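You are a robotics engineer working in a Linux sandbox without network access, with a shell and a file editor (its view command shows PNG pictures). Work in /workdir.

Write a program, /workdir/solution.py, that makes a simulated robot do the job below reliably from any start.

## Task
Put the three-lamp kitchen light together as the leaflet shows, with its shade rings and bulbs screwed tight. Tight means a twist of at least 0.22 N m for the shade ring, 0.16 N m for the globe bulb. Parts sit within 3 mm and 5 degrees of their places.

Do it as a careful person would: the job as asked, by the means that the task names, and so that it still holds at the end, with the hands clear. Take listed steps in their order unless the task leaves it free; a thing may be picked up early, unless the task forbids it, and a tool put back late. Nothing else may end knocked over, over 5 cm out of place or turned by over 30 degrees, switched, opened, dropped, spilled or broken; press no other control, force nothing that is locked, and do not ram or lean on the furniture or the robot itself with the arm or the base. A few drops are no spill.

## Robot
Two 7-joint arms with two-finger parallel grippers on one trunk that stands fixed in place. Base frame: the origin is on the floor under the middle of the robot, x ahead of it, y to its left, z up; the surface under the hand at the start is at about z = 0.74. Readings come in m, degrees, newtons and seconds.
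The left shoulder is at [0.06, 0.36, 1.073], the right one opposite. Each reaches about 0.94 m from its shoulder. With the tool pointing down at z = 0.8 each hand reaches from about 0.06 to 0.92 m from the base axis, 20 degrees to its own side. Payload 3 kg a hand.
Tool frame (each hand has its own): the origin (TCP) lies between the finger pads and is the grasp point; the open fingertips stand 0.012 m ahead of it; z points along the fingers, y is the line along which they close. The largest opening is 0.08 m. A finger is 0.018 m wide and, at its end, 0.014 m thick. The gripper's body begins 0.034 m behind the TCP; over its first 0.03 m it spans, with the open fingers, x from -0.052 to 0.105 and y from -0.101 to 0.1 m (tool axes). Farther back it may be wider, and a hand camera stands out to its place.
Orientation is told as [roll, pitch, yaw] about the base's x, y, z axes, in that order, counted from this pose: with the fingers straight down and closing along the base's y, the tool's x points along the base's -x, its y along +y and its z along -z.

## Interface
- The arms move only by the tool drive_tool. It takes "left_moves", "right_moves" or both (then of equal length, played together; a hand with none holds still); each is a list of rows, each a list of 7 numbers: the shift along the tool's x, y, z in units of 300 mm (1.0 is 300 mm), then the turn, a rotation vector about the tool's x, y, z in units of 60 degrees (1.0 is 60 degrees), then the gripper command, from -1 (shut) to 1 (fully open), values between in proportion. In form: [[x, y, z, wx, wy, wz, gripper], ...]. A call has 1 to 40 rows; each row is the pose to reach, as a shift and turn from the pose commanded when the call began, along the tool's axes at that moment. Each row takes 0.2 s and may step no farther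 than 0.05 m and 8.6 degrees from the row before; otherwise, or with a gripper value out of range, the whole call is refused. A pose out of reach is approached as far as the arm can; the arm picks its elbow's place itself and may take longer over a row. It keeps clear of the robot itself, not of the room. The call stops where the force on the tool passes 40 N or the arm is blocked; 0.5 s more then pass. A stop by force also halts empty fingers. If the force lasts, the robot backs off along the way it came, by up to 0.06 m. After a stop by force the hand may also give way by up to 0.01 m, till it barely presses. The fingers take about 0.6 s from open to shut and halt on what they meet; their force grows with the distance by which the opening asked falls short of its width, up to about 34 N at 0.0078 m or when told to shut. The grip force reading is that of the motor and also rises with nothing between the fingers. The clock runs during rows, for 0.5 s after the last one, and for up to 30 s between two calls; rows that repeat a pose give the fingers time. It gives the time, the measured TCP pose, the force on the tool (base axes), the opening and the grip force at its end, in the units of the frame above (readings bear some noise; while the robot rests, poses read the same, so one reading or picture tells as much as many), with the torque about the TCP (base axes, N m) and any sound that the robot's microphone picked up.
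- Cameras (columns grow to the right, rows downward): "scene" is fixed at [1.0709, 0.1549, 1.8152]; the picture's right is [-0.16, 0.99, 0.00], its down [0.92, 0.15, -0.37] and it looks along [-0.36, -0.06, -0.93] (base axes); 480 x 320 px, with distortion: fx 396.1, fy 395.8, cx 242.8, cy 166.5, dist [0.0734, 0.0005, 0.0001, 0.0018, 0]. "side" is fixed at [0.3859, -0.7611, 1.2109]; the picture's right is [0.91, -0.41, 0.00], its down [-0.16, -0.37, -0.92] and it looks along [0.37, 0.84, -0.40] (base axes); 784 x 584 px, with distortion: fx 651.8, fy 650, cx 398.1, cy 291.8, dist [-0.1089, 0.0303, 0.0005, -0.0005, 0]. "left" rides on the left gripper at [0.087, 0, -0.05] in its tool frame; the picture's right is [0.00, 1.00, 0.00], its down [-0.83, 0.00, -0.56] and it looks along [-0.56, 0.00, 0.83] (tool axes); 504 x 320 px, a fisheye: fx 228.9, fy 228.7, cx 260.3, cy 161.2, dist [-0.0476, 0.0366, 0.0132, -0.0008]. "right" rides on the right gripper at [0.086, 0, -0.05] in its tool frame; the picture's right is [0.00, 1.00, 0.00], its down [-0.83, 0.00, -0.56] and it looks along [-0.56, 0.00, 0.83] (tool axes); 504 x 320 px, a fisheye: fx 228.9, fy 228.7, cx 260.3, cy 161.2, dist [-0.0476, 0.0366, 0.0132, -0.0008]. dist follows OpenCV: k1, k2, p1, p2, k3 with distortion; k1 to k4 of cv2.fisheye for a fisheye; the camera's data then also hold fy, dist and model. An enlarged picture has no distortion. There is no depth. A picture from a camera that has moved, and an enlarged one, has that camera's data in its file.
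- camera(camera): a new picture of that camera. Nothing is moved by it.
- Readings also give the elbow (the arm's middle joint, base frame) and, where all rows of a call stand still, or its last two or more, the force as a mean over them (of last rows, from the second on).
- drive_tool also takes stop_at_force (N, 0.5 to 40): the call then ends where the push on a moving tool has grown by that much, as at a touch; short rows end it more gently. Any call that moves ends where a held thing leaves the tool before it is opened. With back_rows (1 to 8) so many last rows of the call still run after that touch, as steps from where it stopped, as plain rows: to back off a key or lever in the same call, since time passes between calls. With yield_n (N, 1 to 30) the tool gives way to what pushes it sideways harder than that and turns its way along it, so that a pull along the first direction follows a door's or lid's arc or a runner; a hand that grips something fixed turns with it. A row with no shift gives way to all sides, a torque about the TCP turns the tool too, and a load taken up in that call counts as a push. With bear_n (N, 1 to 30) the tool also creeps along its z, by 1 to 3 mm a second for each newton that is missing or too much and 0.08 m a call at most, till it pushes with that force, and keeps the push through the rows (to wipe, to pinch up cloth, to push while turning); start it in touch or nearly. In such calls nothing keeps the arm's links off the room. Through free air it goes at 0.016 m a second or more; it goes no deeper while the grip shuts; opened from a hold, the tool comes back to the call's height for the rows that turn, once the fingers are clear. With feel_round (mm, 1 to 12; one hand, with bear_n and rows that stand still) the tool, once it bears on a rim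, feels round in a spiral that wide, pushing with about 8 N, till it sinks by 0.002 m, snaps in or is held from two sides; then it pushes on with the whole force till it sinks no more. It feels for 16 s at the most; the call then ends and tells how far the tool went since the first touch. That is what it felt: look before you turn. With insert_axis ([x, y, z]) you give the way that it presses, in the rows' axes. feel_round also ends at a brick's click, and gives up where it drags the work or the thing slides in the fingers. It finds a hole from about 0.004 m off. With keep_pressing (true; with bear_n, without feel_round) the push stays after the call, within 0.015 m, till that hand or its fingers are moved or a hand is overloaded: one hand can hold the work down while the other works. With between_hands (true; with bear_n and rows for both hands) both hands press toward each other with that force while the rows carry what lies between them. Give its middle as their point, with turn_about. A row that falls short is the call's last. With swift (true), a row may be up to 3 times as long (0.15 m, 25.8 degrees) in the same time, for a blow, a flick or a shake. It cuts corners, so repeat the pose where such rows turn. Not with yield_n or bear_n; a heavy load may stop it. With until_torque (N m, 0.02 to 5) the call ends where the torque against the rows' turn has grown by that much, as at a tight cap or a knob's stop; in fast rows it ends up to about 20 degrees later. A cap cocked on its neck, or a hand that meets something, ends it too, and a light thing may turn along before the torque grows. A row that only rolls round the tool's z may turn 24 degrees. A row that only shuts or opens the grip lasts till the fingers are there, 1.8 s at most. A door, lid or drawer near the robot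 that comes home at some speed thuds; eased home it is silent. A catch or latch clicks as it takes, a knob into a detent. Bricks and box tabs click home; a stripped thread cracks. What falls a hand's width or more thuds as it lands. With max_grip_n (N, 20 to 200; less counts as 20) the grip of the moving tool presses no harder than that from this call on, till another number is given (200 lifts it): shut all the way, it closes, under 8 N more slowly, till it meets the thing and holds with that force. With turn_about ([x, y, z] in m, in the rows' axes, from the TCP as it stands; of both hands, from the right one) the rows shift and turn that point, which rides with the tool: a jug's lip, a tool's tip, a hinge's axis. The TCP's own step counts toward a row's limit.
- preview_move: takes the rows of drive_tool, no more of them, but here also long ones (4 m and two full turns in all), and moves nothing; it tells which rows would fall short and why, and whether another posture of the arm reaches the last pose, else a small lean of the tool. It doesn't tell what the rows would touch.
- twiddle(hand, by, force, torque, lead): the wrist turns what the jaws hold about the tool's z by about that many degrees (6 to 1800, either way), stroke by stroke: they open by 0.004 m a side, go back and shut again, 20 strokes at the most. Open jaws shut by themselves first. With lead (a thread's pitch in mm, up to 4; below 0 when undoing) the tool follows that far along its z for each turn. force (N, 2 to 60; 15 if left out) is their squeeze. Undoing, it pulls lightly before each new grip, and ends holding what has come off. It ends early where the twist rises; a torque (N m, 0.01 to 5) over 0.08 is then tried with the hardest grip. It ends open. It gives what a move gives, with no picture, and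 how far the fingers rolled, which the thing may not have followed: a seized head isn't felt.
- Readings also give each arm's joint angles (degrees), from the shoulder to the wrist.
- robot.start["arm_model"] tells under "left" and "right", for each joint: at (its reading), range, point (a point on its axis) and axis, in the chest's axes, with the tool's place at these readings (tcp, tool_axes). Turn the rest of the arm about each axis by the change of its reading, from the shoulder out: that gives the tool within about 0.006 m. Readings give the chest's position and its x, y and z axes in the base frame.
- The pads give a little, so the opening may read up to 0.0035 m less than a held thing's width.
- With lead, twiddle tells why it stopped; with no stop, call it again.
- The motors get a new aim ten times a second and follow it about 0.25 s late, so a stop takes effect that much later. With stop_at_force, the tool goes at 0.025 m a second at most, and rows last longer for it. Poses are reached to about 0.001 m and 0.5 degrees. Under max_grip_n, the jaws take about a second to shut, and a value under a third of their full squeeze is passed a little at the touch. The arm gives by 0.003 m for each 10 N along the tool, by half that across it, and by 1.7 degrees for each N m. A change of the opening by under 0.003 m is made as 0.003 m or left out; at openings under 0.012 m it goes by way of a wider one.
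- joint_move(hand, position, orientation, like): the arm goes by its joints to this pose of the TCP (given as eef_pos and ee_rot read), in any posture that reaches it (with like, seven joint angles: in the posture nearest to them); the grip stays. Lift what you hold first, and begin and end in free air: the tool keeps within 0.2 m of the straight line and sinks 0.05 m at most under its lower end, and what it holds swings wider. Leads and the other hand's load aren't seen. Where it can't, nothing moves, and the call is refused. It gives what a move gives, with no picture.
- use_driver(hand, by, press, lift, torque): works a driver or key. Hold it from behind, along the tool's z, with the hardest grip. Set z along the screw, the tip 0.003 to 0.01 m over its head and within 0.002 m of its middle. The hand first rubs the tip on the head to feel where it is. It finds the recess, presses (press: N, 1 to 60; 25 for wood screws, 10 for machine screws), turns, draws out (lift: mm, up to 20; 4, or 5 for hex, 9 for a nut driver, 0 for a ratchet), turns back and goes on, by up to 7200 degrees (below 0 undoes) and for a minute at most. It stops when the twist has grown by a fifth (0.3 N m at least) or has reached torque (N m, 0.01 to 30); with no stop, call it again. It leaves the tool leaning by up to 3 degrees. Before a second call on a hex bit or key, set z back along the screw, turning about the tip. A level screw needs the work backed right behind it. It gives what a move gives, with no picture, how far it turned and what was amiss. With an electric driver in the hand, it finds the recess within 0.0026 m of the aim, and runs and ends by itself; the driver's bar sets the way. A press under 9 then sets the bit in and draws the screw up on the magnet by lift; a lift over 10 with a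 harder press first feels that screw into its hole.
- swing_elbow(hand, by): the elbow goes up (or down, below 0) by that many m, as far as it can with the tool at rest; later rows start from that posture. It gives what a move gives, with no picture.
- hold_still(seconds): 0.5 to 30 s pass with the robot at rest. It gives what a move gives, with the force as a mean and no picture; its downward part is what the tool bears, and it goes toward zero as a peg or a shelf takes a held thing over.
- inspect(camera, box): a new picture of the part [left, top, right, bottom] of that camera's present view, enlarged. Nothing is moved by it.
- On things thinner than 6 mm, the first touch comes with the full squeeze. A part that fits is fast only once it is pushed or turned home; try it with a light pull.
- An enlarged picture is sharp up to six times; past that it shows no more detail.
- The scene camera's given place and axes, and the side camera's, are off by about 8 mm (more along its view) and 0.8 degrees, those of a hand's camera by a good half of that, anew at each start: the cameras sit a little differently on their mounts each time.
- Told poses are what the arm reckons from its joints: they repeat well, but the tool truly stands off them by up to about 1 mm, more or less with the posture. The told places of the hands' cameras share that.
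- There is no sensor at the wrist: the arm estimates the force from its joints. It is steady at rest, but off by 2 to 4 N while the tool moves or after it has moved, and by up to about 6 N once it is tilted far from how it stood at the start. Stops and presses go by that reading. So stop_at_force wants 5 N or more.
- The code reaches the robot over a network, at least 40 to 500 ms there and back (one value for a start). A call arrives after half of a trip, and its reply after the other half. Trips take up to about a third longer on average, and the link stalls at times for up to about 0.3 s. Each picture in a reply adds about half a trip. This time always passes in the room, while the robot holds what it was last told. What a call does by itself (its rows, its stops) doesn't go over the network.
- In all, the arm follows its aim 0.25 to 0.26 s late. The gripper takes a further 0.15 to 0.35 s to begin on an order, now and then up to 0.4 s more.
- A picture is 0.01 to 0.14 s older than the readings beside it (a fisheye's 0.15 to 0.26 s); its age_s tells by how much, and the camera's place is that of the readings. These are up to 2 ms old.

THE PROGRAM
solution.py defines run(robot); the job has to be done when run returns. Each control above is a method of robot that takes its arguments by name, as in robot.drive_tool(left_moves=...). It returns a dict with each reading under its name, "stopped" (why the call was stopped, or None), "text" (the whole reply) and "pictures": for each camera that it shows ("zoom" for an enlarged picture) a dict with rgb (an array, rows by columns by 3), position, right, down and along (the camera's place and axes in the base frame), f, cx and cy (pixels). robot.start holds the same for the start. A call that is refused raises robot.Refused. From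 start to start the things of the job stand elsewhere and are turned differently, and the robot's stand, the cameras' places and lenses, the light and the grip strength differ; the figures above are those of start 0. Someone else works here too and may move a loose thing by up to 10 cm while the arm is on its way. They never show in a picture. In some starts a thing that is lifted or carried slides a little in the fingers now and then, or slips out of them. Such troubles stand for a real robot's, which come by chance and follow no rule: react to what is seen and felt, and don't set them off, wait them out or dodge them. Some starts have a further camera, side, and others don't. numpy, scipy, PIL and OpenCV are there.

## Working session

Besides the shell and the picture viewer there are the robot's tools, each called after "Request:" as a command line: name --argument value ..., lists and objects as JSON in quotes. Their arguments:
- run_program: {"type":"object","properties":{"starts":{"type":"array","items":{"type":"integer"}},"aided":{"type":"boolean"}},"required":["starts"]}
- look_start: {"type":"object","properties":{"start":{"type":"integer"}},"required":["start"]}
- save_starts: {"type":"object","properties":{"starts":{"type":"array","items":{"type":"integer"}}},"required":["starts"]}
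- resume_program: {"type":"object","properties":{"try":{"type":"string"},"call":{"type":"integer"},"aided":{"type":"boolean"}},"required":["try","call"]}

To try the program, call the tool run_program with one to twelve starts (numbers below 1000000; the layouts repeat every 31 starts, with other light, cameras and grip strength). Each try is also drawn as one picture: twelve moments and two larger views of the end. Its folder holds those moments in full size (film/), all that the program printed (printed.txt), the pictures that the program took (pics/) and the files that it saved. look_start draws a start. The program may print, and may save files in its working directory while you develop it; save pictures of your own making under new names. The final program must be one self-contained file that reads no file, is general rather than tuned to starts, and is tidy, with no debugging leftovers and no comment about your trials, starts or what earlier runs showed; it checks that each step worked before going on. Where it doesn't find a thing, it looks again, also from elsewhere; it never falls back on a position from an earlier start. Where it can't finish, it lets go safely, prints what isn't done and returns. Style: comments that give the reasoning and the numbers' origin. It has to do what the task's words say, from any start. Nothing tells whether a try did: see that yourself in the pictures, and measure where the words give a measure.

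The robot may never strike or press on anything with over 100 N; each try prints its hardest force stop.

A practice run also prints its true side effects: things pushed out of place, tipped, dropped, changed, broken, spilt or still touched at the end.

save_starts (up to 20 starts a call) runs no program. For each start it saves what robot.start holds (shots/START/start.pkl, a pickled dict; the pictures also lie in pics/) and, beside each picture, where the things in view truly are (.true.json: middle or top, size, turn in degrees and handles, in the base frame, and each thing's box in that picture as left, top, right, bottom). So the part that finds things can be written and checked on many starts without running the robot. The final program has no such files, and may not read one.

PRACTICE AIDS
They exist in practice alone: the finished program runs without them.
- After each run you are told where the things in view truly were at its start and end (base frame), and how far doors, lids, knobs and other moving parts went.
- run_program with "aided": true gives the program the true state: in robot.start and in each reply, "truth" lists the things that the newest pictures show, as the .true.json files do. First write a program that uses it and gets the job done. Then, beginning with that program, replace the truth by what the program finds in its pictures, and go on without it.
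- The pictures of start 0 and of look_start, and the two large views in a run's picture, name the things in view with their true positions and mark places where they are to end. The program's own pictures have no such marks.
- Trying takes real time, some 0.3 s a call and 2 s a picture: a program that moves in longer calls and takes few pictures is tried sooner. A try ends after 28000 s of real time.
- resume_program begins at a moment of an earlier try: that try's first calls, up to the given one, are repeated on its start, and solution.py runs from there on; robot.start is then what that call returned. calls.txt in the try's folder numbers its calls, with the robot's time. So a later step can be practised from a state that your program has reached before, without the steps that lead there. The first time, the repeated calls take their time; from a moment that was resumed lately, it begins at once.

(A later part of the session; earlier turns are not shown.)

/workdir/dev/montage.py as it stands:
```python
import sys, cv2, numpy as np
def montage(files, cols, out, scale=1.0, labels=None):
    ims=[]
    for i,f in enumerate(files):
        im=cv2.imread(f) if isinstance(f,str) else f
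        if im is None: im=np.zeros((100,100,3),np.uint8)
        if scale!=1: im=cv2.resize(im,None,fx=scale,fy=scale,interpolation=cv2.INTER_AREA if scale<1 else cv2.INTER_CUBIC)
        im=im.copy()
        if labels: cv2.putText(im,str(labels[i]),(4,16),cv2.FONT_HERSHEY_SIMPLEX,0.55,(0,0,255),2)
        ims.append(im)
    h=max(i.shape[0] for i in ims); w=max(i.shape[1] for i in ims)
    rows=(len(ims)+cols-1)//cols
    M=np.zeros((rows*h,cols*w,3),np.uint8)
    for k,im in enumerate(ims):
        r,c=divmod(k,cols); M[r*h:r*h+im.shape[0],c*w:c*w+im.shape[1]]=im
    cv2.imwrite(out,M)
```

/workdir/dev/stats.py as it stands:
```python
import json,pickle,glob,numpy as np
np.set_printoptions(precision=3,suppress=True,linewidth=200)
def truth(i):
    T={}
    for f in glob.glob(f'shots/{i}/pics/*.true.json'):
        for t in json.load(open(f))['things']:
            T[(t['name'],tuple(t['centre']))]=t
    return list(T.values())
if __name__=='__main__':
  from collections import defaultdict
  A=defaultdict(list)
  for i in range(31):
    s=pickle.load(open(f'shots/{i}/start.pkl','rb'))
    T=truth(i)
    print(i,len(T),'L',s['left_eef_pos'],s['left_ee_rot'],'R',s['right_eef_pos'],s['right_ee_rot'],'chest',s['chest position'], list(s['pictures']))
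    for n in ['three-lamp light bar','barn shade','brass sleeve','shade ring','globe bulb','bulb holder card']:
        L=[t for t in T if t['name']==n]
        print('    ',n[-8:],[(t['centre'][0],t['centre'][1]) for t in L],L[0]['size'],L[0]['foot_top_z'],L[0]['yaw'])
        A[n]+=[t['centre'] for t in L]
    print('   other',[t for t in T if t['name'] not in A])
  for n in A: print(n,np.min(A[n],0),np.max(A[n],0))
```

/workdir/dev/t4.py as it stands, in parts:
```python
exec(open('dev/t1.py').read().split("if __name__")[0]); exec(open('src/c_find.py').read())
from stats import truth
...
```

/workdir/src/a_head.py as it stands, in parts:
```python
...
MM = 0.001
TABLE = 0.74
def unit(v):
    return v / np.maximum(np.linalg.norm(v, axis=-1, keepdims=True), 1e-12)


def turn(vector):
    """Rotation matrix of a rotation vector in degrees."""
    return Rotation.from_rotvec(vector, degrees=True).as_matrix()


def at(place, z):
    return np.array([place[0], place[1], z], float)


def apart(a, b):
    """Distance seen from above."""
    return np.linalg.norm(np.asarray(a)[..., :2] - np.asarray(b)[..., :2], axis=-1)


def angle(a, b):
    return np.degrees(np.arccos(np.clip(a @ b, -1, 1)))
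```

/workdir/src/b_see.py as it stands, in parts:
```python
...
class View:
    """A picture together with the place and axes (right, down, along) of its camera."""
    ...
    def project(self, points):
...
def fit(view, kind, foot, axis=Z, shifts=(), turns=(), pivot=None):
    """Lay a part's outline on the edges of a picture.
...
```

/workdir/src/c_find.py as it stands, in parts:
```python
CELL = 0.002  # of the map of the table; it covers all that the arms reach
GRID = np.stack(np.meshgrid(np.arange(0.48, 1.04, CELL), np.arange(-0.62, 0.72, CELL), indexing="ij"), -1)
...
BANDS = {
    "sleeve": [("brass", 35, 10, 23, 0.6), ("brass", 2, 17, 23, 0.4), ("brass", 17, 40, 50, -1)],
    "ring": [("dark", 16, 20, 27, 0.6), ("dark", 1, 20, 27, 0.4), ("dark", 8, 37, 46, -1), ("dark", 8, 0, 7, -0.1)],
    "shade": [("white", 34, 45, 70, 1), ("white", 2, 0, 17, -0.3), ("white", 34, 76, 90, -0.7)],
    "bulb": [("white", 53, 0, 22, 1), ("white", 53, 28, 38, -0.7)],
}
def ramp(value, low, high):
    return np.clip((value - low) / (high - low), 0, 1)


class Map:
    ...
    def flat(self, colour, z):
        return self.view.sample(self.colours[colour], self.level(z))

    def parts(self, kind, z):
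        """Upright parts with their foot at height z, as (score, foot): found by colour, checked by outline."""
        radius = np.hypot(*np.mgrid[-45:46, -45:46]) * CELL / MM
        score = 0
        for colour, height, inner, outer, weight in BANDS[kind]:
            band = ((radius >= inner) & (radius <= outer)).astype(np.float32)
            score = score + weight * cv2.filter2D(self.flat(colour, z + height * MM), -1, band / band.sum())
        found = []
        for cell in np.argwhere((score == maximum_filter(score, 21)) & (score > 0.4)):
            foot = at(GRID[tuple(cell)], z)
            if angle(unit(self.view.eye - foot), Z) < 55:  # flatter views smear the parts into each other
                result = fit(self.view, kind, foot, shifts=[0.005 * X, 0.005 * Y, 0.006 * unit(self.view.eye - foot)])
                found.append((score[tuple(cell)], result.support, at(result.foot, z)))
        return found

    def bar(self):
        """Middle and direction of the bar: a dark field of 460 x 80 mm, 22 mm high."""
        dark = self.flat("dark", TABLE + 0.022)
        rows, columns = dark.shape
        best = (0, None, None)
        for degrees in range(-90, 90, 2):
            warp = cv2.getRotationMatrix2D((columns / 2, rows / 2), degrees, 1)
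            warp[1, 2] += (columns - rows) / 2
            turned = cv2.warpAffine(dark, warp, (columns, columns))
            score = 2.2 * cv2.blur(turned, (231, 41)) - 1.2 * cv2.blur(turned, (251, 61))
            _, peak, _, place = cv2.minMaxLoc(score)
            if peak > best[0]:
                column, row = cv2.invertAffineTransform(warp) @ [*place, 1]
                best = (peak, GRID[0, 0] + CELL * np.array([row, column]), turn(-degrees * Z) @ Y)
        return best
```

```bash
cd /workdir && python3 - <<'EOF'
s=open('src/c_find.py').read()
a=s.index('    def parts('); b=s.index('    def bar(')
s=s[:a]+'''    def parts(self, kind, z):
        """Upright parts with their foot at height z, as (rank, foot); steep views rank higher."""
        radius = np.hypot(*np.mgrid[-45:46, -45:46]) * CELL / MM
        score = 0
        for colour, height, inner, outer, weight in BANDS[kind]:
            band = ((radius >= inner) & (radius <= outer)).astype(np.float32)
            score = score + weight * cv2.filter2D(self.flat(colour, z + height * MM), -1, band / band.sum())
        score = cv2.GaussianBlur(score, (0, 0), 1)
        found = []
        for cell in map(tuple, np.argwhere((score == maximum_filter(score, 21)) & (score > 0.55))):
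            foot = at(GRID[cell], z)
            slant = angle(unit(self.view.eye - foot), Z)
            if slant < 55:  # flatter views smear the parts into each other
                found.append((score[cell] - slant / 300, foot))
        return found

    def front(self):
        """The x of the table's near edge."""
        wood = self.flat("wood", TABLE)[:, np.abs(GRID[0, :, 1] - self.view.eye[1]) < 0.2]
        return GRID[np.argmax(wood.mean(1) > 0.6), 0, 0]

'''+s[b:]
s=s.replace('''        return best
''','''        return best[1:] if best[0] > 0.6 else None
''')
open('src/c_find.py','w').write(s)
EOF
cat > src/d_arm.py <<'EOF'

# ---------------------------------------------------------------- moving

Pose = namedtuple("Pose", "position rotation")
DOWN = np.diag([-1.0, 1.0, -1.0])  # the tool's axes at roll, pitch and yaw 0
REACH = 0.79  # level distance from the shoulder with the tool upright; the arm is straight at 0.805
TRAVEL = 0.94  # the fingertips clear a standing bulb, and what they hold clears sockets and shades
OVERVIEW = 1.06
TOUCH = 7  # N; the force reading is up to 4 N off in motion


class Setback(Exception):
    """A step did not work; it may be tried again after a new look."""


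class Arm:
    """One arm with its gripper and its camera."""

    def __init__(self, robot, side, readings):
        self.robot, self.side, self.readings = robot, side, readings
        model = robot.start["arm_model"][side]
        self.shoulder = np.array(readings["chest position"]) + np.array(readings["chest axes"]).T @ model["point"][0]
        self.outward = np.sign(self.shoulder[1])
        # The wrist joint turns the hand against the arm's heading; 20 degrees are kept off its stops.
        self.wrist_sign = -np.sign(np.dot(model["axis"][6], model["tool_axes"][2]))
        self.wrist_range = np.sort(self.wrist_sign * np.array(model["range"][6])) + [20, -20]
        self.lens = robot.start["pictures"][side]
        self.mount = self.rotation.T @ (self.lens["position"] - self.position)
        self.mount_axes = np.array([self.lens[k] for k in ("right", "down", "along")]) @ self.rotation
        self.mount_turn = np.zeros(3)
        self.calibrated = False
        self.grip = 1.0

    def reading(self, name):
        return np.array(self.readings[f"{self.side}_{name}"])

    @property
    def position(self):
        return self.reading("eef_pos")

    @property
    def rotation(self):
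        return Rotation.from_euler("xyz", self.reading("ee_rot"), degrees=True).as_matrix() @ DOWN

    @property
    def width(self):
        return float(self.reading("gripper_width"))

    @property
    def wrist(self):
        return self.wrist_sign * self.reading("joint angles")[6]

    def heading(self, place):
        return np.degrees(np.arctan2(place[1] - self.shoulder[1], place[0] - self.shoulder[0]))

    def distance(self, place):
        return apart(place, self.shoulder)

    def within_reach(self, place):
        excess = max(self.distance(place) - REACH, 0)
        return place - excess * unit(at(place - self.shoulder, 0))

    def upright(self, place, wrist=0):
        """The pose with the tool straight down at a place and the wrist turned by that much."""
        return Pose(place, turn((self.heading(place) + wrist) * Z) @ DOWN)

    def drive(self, rows, **options):
        """Play rows of (shift in m, turn in degrees) along the tool's axes; tells why they stopped."""
        rows = [[*map(float, shift / 0.3), *map(float, spin / 60), float(self.grip)] for shift, spin in rows]
        reply = self.robot.drive_tool(**{f"{self.side}_moves": rows}, **options)
        self.readings.update(reply)
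        return reply["stopped"]

    def follow(self, poses, speed=0.045, **options):
        """Straight lines through the poses, eased at both ends of each; speed is in m a row."""
        base = last = Pose(self.position, self.rotation)
        path = []
        for pose in poses:
            shift = pose.position - last.position
            spin = Rotation.from_matrix(last.rotation.T @ pose.rotation).as_rotvec(degrees=True)
            size = max(np.linalg.norm(shift) / speed, np.linalg.norm(spin) / (speed * 175))
            if size > 0.01:
                k = np.arange(int(size + 0.7) + 3)
                steps = np.minimum(1, (1 + np.minimum(k, k[::-1])) / 3)
                path += [Pose(last.position + t * shift, last.rotation @ turn(t * spin))
                         for t in np.cumsum(steps) / steps.sum()]
            last = pose
        path.append(last)
        for first in range(0, len(path), 40):
            piece = path[first:first + 40]
            stopped = self.drive([(base.rotation.T @ (p.position - base.position),
                                   Rotation.from_matrix(base.rotation.T @ p.rotation).as_rotvec(degrees=True))
                                  for p in piece], **options)
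            if stopped:
                return stopped
            base = piece[-1]
        return None

    def go(self, *poses, within=0.002, speed=0.045):
        """Move through free air and make sure of the arrival."""
        goal = poses[-1]
        for _ in range(3):
            stopped = self.follow(poses, speed)
            if stopped:
                raise Setback(f"the {self.side} arm was stopped: {stopped}")
            error = np.linalg.norm(self.position - goal.position)
            if error < within:
                return
            poses = [goal]
        if error > 0.004:
            raise Setback(f"the {self.side} arm ended {error / MM:.0f} mm from its aim")

    def touch(self, pose):
        """Move slowly until the pose or a touch; tells how much of the way was left."""
        self.follow([pose], stop_at_force=TOUCH)
        return np.linalg.norm(self.position - pose.position)

    def roll(self, degrees, sink=0.0, step=23.5, rest=1, **options):
        """Turn the hand about its axis, clockwise from above, and advance it along the axis."""
        count = int(abs(degrees) / step) + 1
        return self.drive([(sink * t * Z, degrees * t * Z) for t in [*np.arange(1, count + 1) / count, *[1] * rest]],
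                          **options)

    def travel(self, pose, height=TRAVEL, **options):
        """Up, across and down to a pose, the way round that the wrist joint allows."""
        height = max(height, pose.position[2])
        poses = [Pose(at(self.position, max(height, self.position[2])), self.rotation)]
        yaw = np.degrees(np.arctan2(-pose.rotation[1, 0], -pose.rotation[0, 0]))
        middle = self.wrist_range.mean()
        swing = (yaw - self.heading(pose.position) - middle + 180) % 360 - 180 + middle - self.wrist
        if abs(swing) > 80:
            self.go(*poses, within=0.01)
            self.roll(-swing, rest=0)
            poses = []
        self.go(*poses, Pose(at(pose.position, height), pose.rotation), pose, **options)

    def open(self, width):
        self.grip = min(width / 0.04 - 1, 1)
        self.drive([(0 * Z, 0 * Z)])

    def shut(self, force):
        self.grip = -1
        self.drive([(0 * Z, 0 * Z)], max_grip_n=force)

    def park(self):
        """Out of the other arm's way and clear of the table."""
        pose = self.upright(np.array([0.47, 0.5 * self.outward, 1.05]))
        if np.linalg.norm(self.position - pose.position) > 0.02:
            if self.position[2] < TRAVEL:
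                self.go(Pose(at(self.position, TRAVEL + 0.01), self.rotation), within=0.01)
            self.travel(pose, within=0.015)

    def look(self, point=None, radius=None):
        """The camera's whole view, or an enlargement of that radius round a point."""
        rotation = self.rotation
        eye, correction = self.position + rotation @ self.mount, turn(rotation @ self.mount_turn)
        if point is None:
            picture = self.robot.camera(camera=self.side)["pictures"][self.side]
        else:
            whole = View(self.lens, eye, self.mount_axes @ rotation.T @ correction.T)
            half = np.clip(self.lens["f"] * np.arctan2(radius, np.linalg.norm(point - eye)), 42, 135)
            size = np.array(self.lens["rgb"].shape[1::-1])
            middle = np.clip(whole.project(point), half, size - half)
            box = [int(v) for v in (*(middle - half), *(middle + half))]
            picture = self.robot.inspect(camera=self.side, box=box)["pictures"]["zoom"]
        return View(picture, eye, np.array([picture[k] for k in ("right", "down", "along")]) @ correction.T)

    def calibrate(self, socket):
        """Find how the camera really sits on the hand: seen from all round, a socket must stay put.

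        The told mount is some 7 mm off, and a sleeve has 1 mm of play.
        """
        sightings = []
        for wrist, ahead, aside, above in [(0, 0, 0, 0.09), (-70, 0, 0, 0.045), (-70, -0.03, 0, 0.14),
                                           (0, 0, 0.06, 0.06), (0, -0.03, -0.06, 0.05),
                                           (70, 0, 0, 0.045), (70, 0.04, 0, 0.13)]:
            rotation = self.upright(socket, wrist).rotation
            place = self.within_reach(socket + above * Z - rotation @ [ahead, aside, 0])
            self.travel(Pose(place, rotation), height=TRAVEL if not sightings else place[2], within=0.001)
            doubt = 0.012 if sightings else 0.036
            view = self.look(socket, 0.028 + doubt)
            result = search(view, "socket", socket, doubt, depth=0.012)
            if result.support > 0.6:
                sightings.append((result.foot - view.eye, view.eye, self.rotation))
                if len(sightings) == 1:
                    ray = result.foot - view.eye
                    socket = at(result.foot - 0.5 * ray * (result.foot[2] - socket[2]) / ray[2], socket[2])
            elif not sightings:
                break
        if len(sightings) < 5:
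            raise Setback(f"the {self.side} camera did not see the socket")

        def misses(x):
            out = [x[3:6] / 5]  # the mount's turn is known to be small
            for ray, eye, rotation in sightings:
                miss = eye + rotation @ x[:3] * MM + turn(rotation @ x[3:6]) @ ray - socket - [*x[6:] * MM, 0]
                out.append((miss - 0.7 * unit(ray) * (miss @ unit(ray))) / MM)  # range is the weaker measure
            return np.concatenate(out)

        solved = least_squares(misses, np.zeros(8), loss="soft_l1", f_scale=0.3)
        if np.sqrt(np.mean(solved.fun ** 2)) > 0.6:
            raise Setback(f"the {self.side} camera's views of the socket disagree")
        self.mount = self.mount + solved.x[:3] * MM
        self.mount_turn = self.mount_turn + solved.x[3:6]
        self.calibrated = True

EOF
cat >> src/b_see.py <<'EOF'

def search(view, kind, foot, doubt, depth=0.0):
    """Fit an upright part whose place is known to `doubt`, and its range from the camera to `depth`."""
    steps = np.arange(-int(doubt / 0.0125), int(doubt / 0.0125) + 1) * 0.012
    shifts = [min(doubt, 0.01) * X, min(doubt, 0.01) * Y] + [depth * unit(view.eye - foot)] * (depth > 0)
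    return max((fit(view, kind, foot + [dx, dy, 0], shifts=shifts) for dx in steps for dy in steps),
               key=lambda result: result.support)

EOF
cat > src/e_plan.py <<'EOF'

# ---------------------------------------------------------------- the things on the table

SOCKET_TOP = TABLE + 0.105
SOCKET_PITCH = 0.165
LEFT, MIDDLE, RIGHT = range(3)

# Sizes in m. grasp: the TCP above the foot; width: the opening read when it is held; gape: the opening
# to come down round it; seat: its foot against the socket's top when it is put on.
Part = namedtuple("Part", "radius height grasp width gape seat")
PARTS = {
    "sleeve": Part(0.024, 0.035, 0.026, 0.0468, 0.064, -0.051),
    "shade": Part(0.0725, 0.034, 0.035, 0.0022, 0.02, -0.016),  # by its rim; any deeper and a finger tips it
    "ring": Part(0.027, 0.016, 0.0205, 0.0525, 0.068, -0.003),  # high, so the fingers stay off the shade
    "bulb": Part(0.0235, 0.077, 0.0535, 0.0468, 0.062, -0.011),  # at the globe's equator
    "socket": Part(0.02, 0.0, -0.025, 0.039, 0.06, 0.0),  # the bar's handle; its "foot" is its top
}
BULB_IN_CARD = TABLE + 0.004


class Thing:
    """A part that lies loose."""

    def __init__(self, kind, foot, axis=Z):
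        self.kind, self.foot, self.axis = kind, foot, axis

    def column(self):
        part = PARTS[self.kind]
        return [*self.foot[:2], part.radius, self.foot[2] + part.height]


def sockets_of(middle, direction):
    return np.array([at(middle[:2] + k * SOCKET_PITCH * direction[:2], SOCKET_TOP) for k in (1, 0, -1)])


def bar_columns(sockets, shades=()):
    """The bar, 460 x 80 x 22 mm, as upright cylinders (x, y, radius, top), with shades on the given sockets."""
    middle, along = sockets[MIDDLE, :2], unit(sockets[LEFT] - sockets[RIGHT])[:2]
    across = np.array([-along[1], along[0]])
    columns = [[*(middle + s * along), 0.043, TABLE + 0.022] for s in np.linspace(-0.19, 0.19, 13)]
    columns += [[*(middle + s * along + t * across), 0.017, TABLE + 0.022] for s in (-0.218, 0.218) for t in (-0.028, 0.028)]
    columns += [[*socket[:2], 0.025, SOCKET_TOP] for socket in sockets]
    return columns + [[*sockets[k, :2], PARTS["shade"].radius, SOCKET_TOP + 0.018] for k in shades]


def room(places, rotation, gape, columns):
    """The least gap between the cylinders and a hand that comes down on each of the places."""
    columns = np.array(columns)
    offset = columns[:, :2] - places[..., None, :2]
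    x, y = offset @ unit(rotation[:2, 0]), offset @ unit(rotation[:2, 1])
    gap = np.ones(x.shape)
    # Fingertips, finger roots, body and camera: from x, to x, half the width, lower end above the TCP.
    for x0, x1, half, low in [(-0.01, 0.01, gape / 2 + 0.015, -0.012), (-0.012, 0.012, gape / 2 + 0.03, 0.012),
                              (-0.032, 0.032, 0.101, 0.034), (-0.052, 0.105, 0.04, 0.034)]:
        low = low * -rotation[2, 2] + min(x0 * rotation[2, 0], x1 * rotation[2, 0]) - half * abs(rotation[2, 1])
        level = np.hypot(x - np.clip(x, x0, x1), y - np.clip(y, -half, half)) - columns[:, 2]
        gap = np.where(places[..., None, 2] + low < columns[:, 3] + 0.004, np.minimum(gap, level), gap)
    return gap.min(-1)


def best_room(kind, feet, columns):
    """The room for taking a small part at each of the places, with the hand turned the best way."""
    part = PARTS[kind]
    return np.max([room(feet + part.grasp * Z, turn(yaw * Z) @ DOWN, part.gape, columns)
                   for yaw in range(-90, 91, 15)], axis=0)


def gap_to_bar(points, middles, directions):
    """Level distance of each point from the bar's edge, for each of its poses."""
    offset = points[:, :2] - middles[:, None, :2]
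    along = (offset * directions[:, None, :2]).sum(2)
    across = offset[..., 0] * directions[:, None, 1] - offset[..., 1] * directions[:, None, 0]
    return np.hypot(np.maximum(np.abs(along) - 0.23, 0), np.maximum(np.abs(across) - 0.04, 0))


def plan_bar(sockets, loose, fixtures, shoulders):
    """Where to set the bar so that the left hand reaches all sockets and the right hand the right one.

    Screwing needs an upright hand, which rarely reaches the right socket as the bar lies, and the bulbs
    can only get to the left hand by way of a socket that both reach. Sleeves and rings in the way can be
    set aside, at a cost; shades and the bulbs' card must be missed.
    """
    middle, direction = sockets[MIDDLE], unit(sockets[LEFT] - sockets[RIGHT])
    x, y, swing = (a.ravel() for a in np.meshgrid(np.arange(0.66, 0.82, 0.005), np.arange(-0.14, 0.14, 0.005),
                                                  np.arange(-24, 25, 3)))
    directions = Rotation.from_rotvec(np.outer(swing, Z), degrees=True).apply(direction)
    options = (np.c_[x, y, np.full(len(x), SOCKET_TOP)][:, None]
               + SOCKET_PITCH * np.arange(2, -1, -1)[:, None] * directions[:, None])
    reached = np.maximum(apart(options, shoulders[0]).max(1), apart(options[:, RIGHT], shoulders[1])) < REACH - 0.004
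    options, directions, swing = options[reached], directions[reached], swing[reached]
    columns = np.array([thing.column() for thing in loose] + fixtures)
    gaps = np.min([gap_to_bar(columns, middle + t * (options[:, MIDDLE] - middle),
                              unit(direction + t * (directions - direction)))
                   for t in np.linspace(0.2, 1, 9)], axis=0) - columns[:, 2]
    nearest = apart(columns[None, :, None], options[:, None]).min(2)
    cost = 8 * apart(options[:, MIDDLE], middle) + 0.01 * np.abs(swing) - 8 * options[:, MIDDLE, 0]
    for k, kind in enumerate([thing.kind for thing in loose] + ["card"] * len(fixtures)):
        if kind == "sleeve":
            cost += (gaps[:, k] < 0.012) | (nearest[:, k] < 0.088)
        elif kind == "ring":
            cost += 0.5 * (gaps[:, k] < 0.012) + 0.7 * (nearest[:, k] < 0.135)
        else:
            cost += 20 * ramp(-gaps[:, k], -0.015, 0) + 100 * (gaps[:, k] < 0.004)
            if kind == "bulb":  # the back of the hand has to pass the shade on the right socket
                cost += 10 * ramp(-nearest[:, k], -0.14, -0.12)
    return options[cost.argmin()]

EOF
cat > dev/t5.py <<'EOF'
exec(open('dev/t1.py').read().split("if __name__")[0])
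for f in('c_find','d_arm','e_plan'): exec(open(f'src/{f}.py').read())
from stats import truth
N={'brass sleeve':'sleeve','shade ring':'ring','barn shade':'shade','globe bulb':'bulb'}
ims=[]
for i in range(31):
    T=truth(i); b=[t for t in T if t['name'].startswith('three')][0]; a=np.radians(b['yaw']); u=-np.array([np.cos(a),np.sin(a),0])
    S=sockets_of(np.array(b['centre']),u)
    loose=[Thing(N[t['name']],at(t['centre'],t['foot_top_z'][0])) for t in T if t['name'] in N]
    fx=[[*t.foot[:2],.046,.764] for t in loose if t.kind=='bulb']
    t0=time.time(); P=plan_bar(S,loose,fx,[np.array([.06,.36]),np.array([.06,-.36])]); dt=time.time()-t0
    im=np.full((200,440,3),255,np.uint8); px=lambda p:(int((.6-p[1])*400),int((1.02-p[0])*400))
    for c in bar_columns(S): cv2.circle(im,px(c),int(c[2]*400),(210,210,210),-1)
    for c in bar_columns(P,range(3)): cv2.circle(im,px(c),int(c[2]*400),(0,0,0),1)
    for c in fx: cv2.circle(im,px(c),int(c[2]*400),(0,100,200),1)
    for t in loose: cv2.circle(im,px(t.foot),int(PARTS[t.kind].radius*400),{'sleeve':(0,200,255),'ring':(0,0,0),'shade':(0,160,0),'bulb':(255,0,0)}[t.kind],2)
    cv2.line(im,px([.54,1]),px([.54,-1]),(0,0,0)); ims.append(im)
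    C=bar_columns(P,range(3))
    print(i,P[2,:2],'move',round(apart(P[1],S[1]),3),'room',{k:[int(1e3*best_room(k,t.foot,(C if k!='sleeve' else bar_columns(P))+[o.column() for o in loose if o is not t and o.kind==k])) for t in loose if t.kind==k] for k in('sleeve','ring','bulb')}) if i%3==0 else 0
print(dt); montage(ims[:28],4,'tmp/m.png',labels=list(range(31)))
EOF
python3 dev/t5.py
```

```text
0 [ 0.75  -0.015] move 0.018 room {'sleeve': [58, 32, 54], 'ring': [10, -29, 20], 'bulb': [28, 28, 29]}
3 [ 0.755 -0.005] move 0.059 room {'sleeve': [45, 42, 44], 'ring': [10, 10, 17], 'bulb': [29, 29, 29]}
6 [ 0.74 -0.03] move 0.02 room {'sleeve': [55, 69, -8], 'ring': [33, 32, 10], 'bulb': [28, 28, 29]}
9 [0.74 0.03] move 0.07 room {'sleeve': [25, 38, 23], 'ring': [-34, 12, 11], 'bulb': [30, 29, 29]}
12 [ 0.745 -0.025] move 0.01 room {'sleeve': [55, 49, 38], 'ring': [-21, -42, -12], 'bulb': [28, 29, 29]}
15 [ 0.755 -0.005] move 0.061 room {'sleeve': [40, 40, 53], 'ring': [32, -39, 48], 'bulb': [29, 29, 29]}
18 [0.745 0.025] move 0.119 room {'sleeve': [33, 24, 29], 'ring': [10, 11, -6], 'bulb': [29, 29, 29]}
21 [ 0.735 -0.04 ] move 0.055 room {'sleeve': [77, 43, 59], 'ring': [-14, -42, 14], 'bulb': [19, 29, 29]}
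24 [ 0.74 -0.03] move 0.007 room {'sleeve': [48, 30, 19], 'ring': [-26, 11, 19], 'bulb': [29, 29, 29]}
27 [ 0.755 -0.005] move 0.081 room {'sleeve': [38, 16, 45], 'ring': [33, -4, 8], 'bulb': [29, 29, 30]}
30 [ 0.75  -0.015] move 0.048 room {'sleeve': [33, 33, 47], 'ring': [27, 28, 11], 'bulb': [29, 29, 29]}
0.10539984703063965
```

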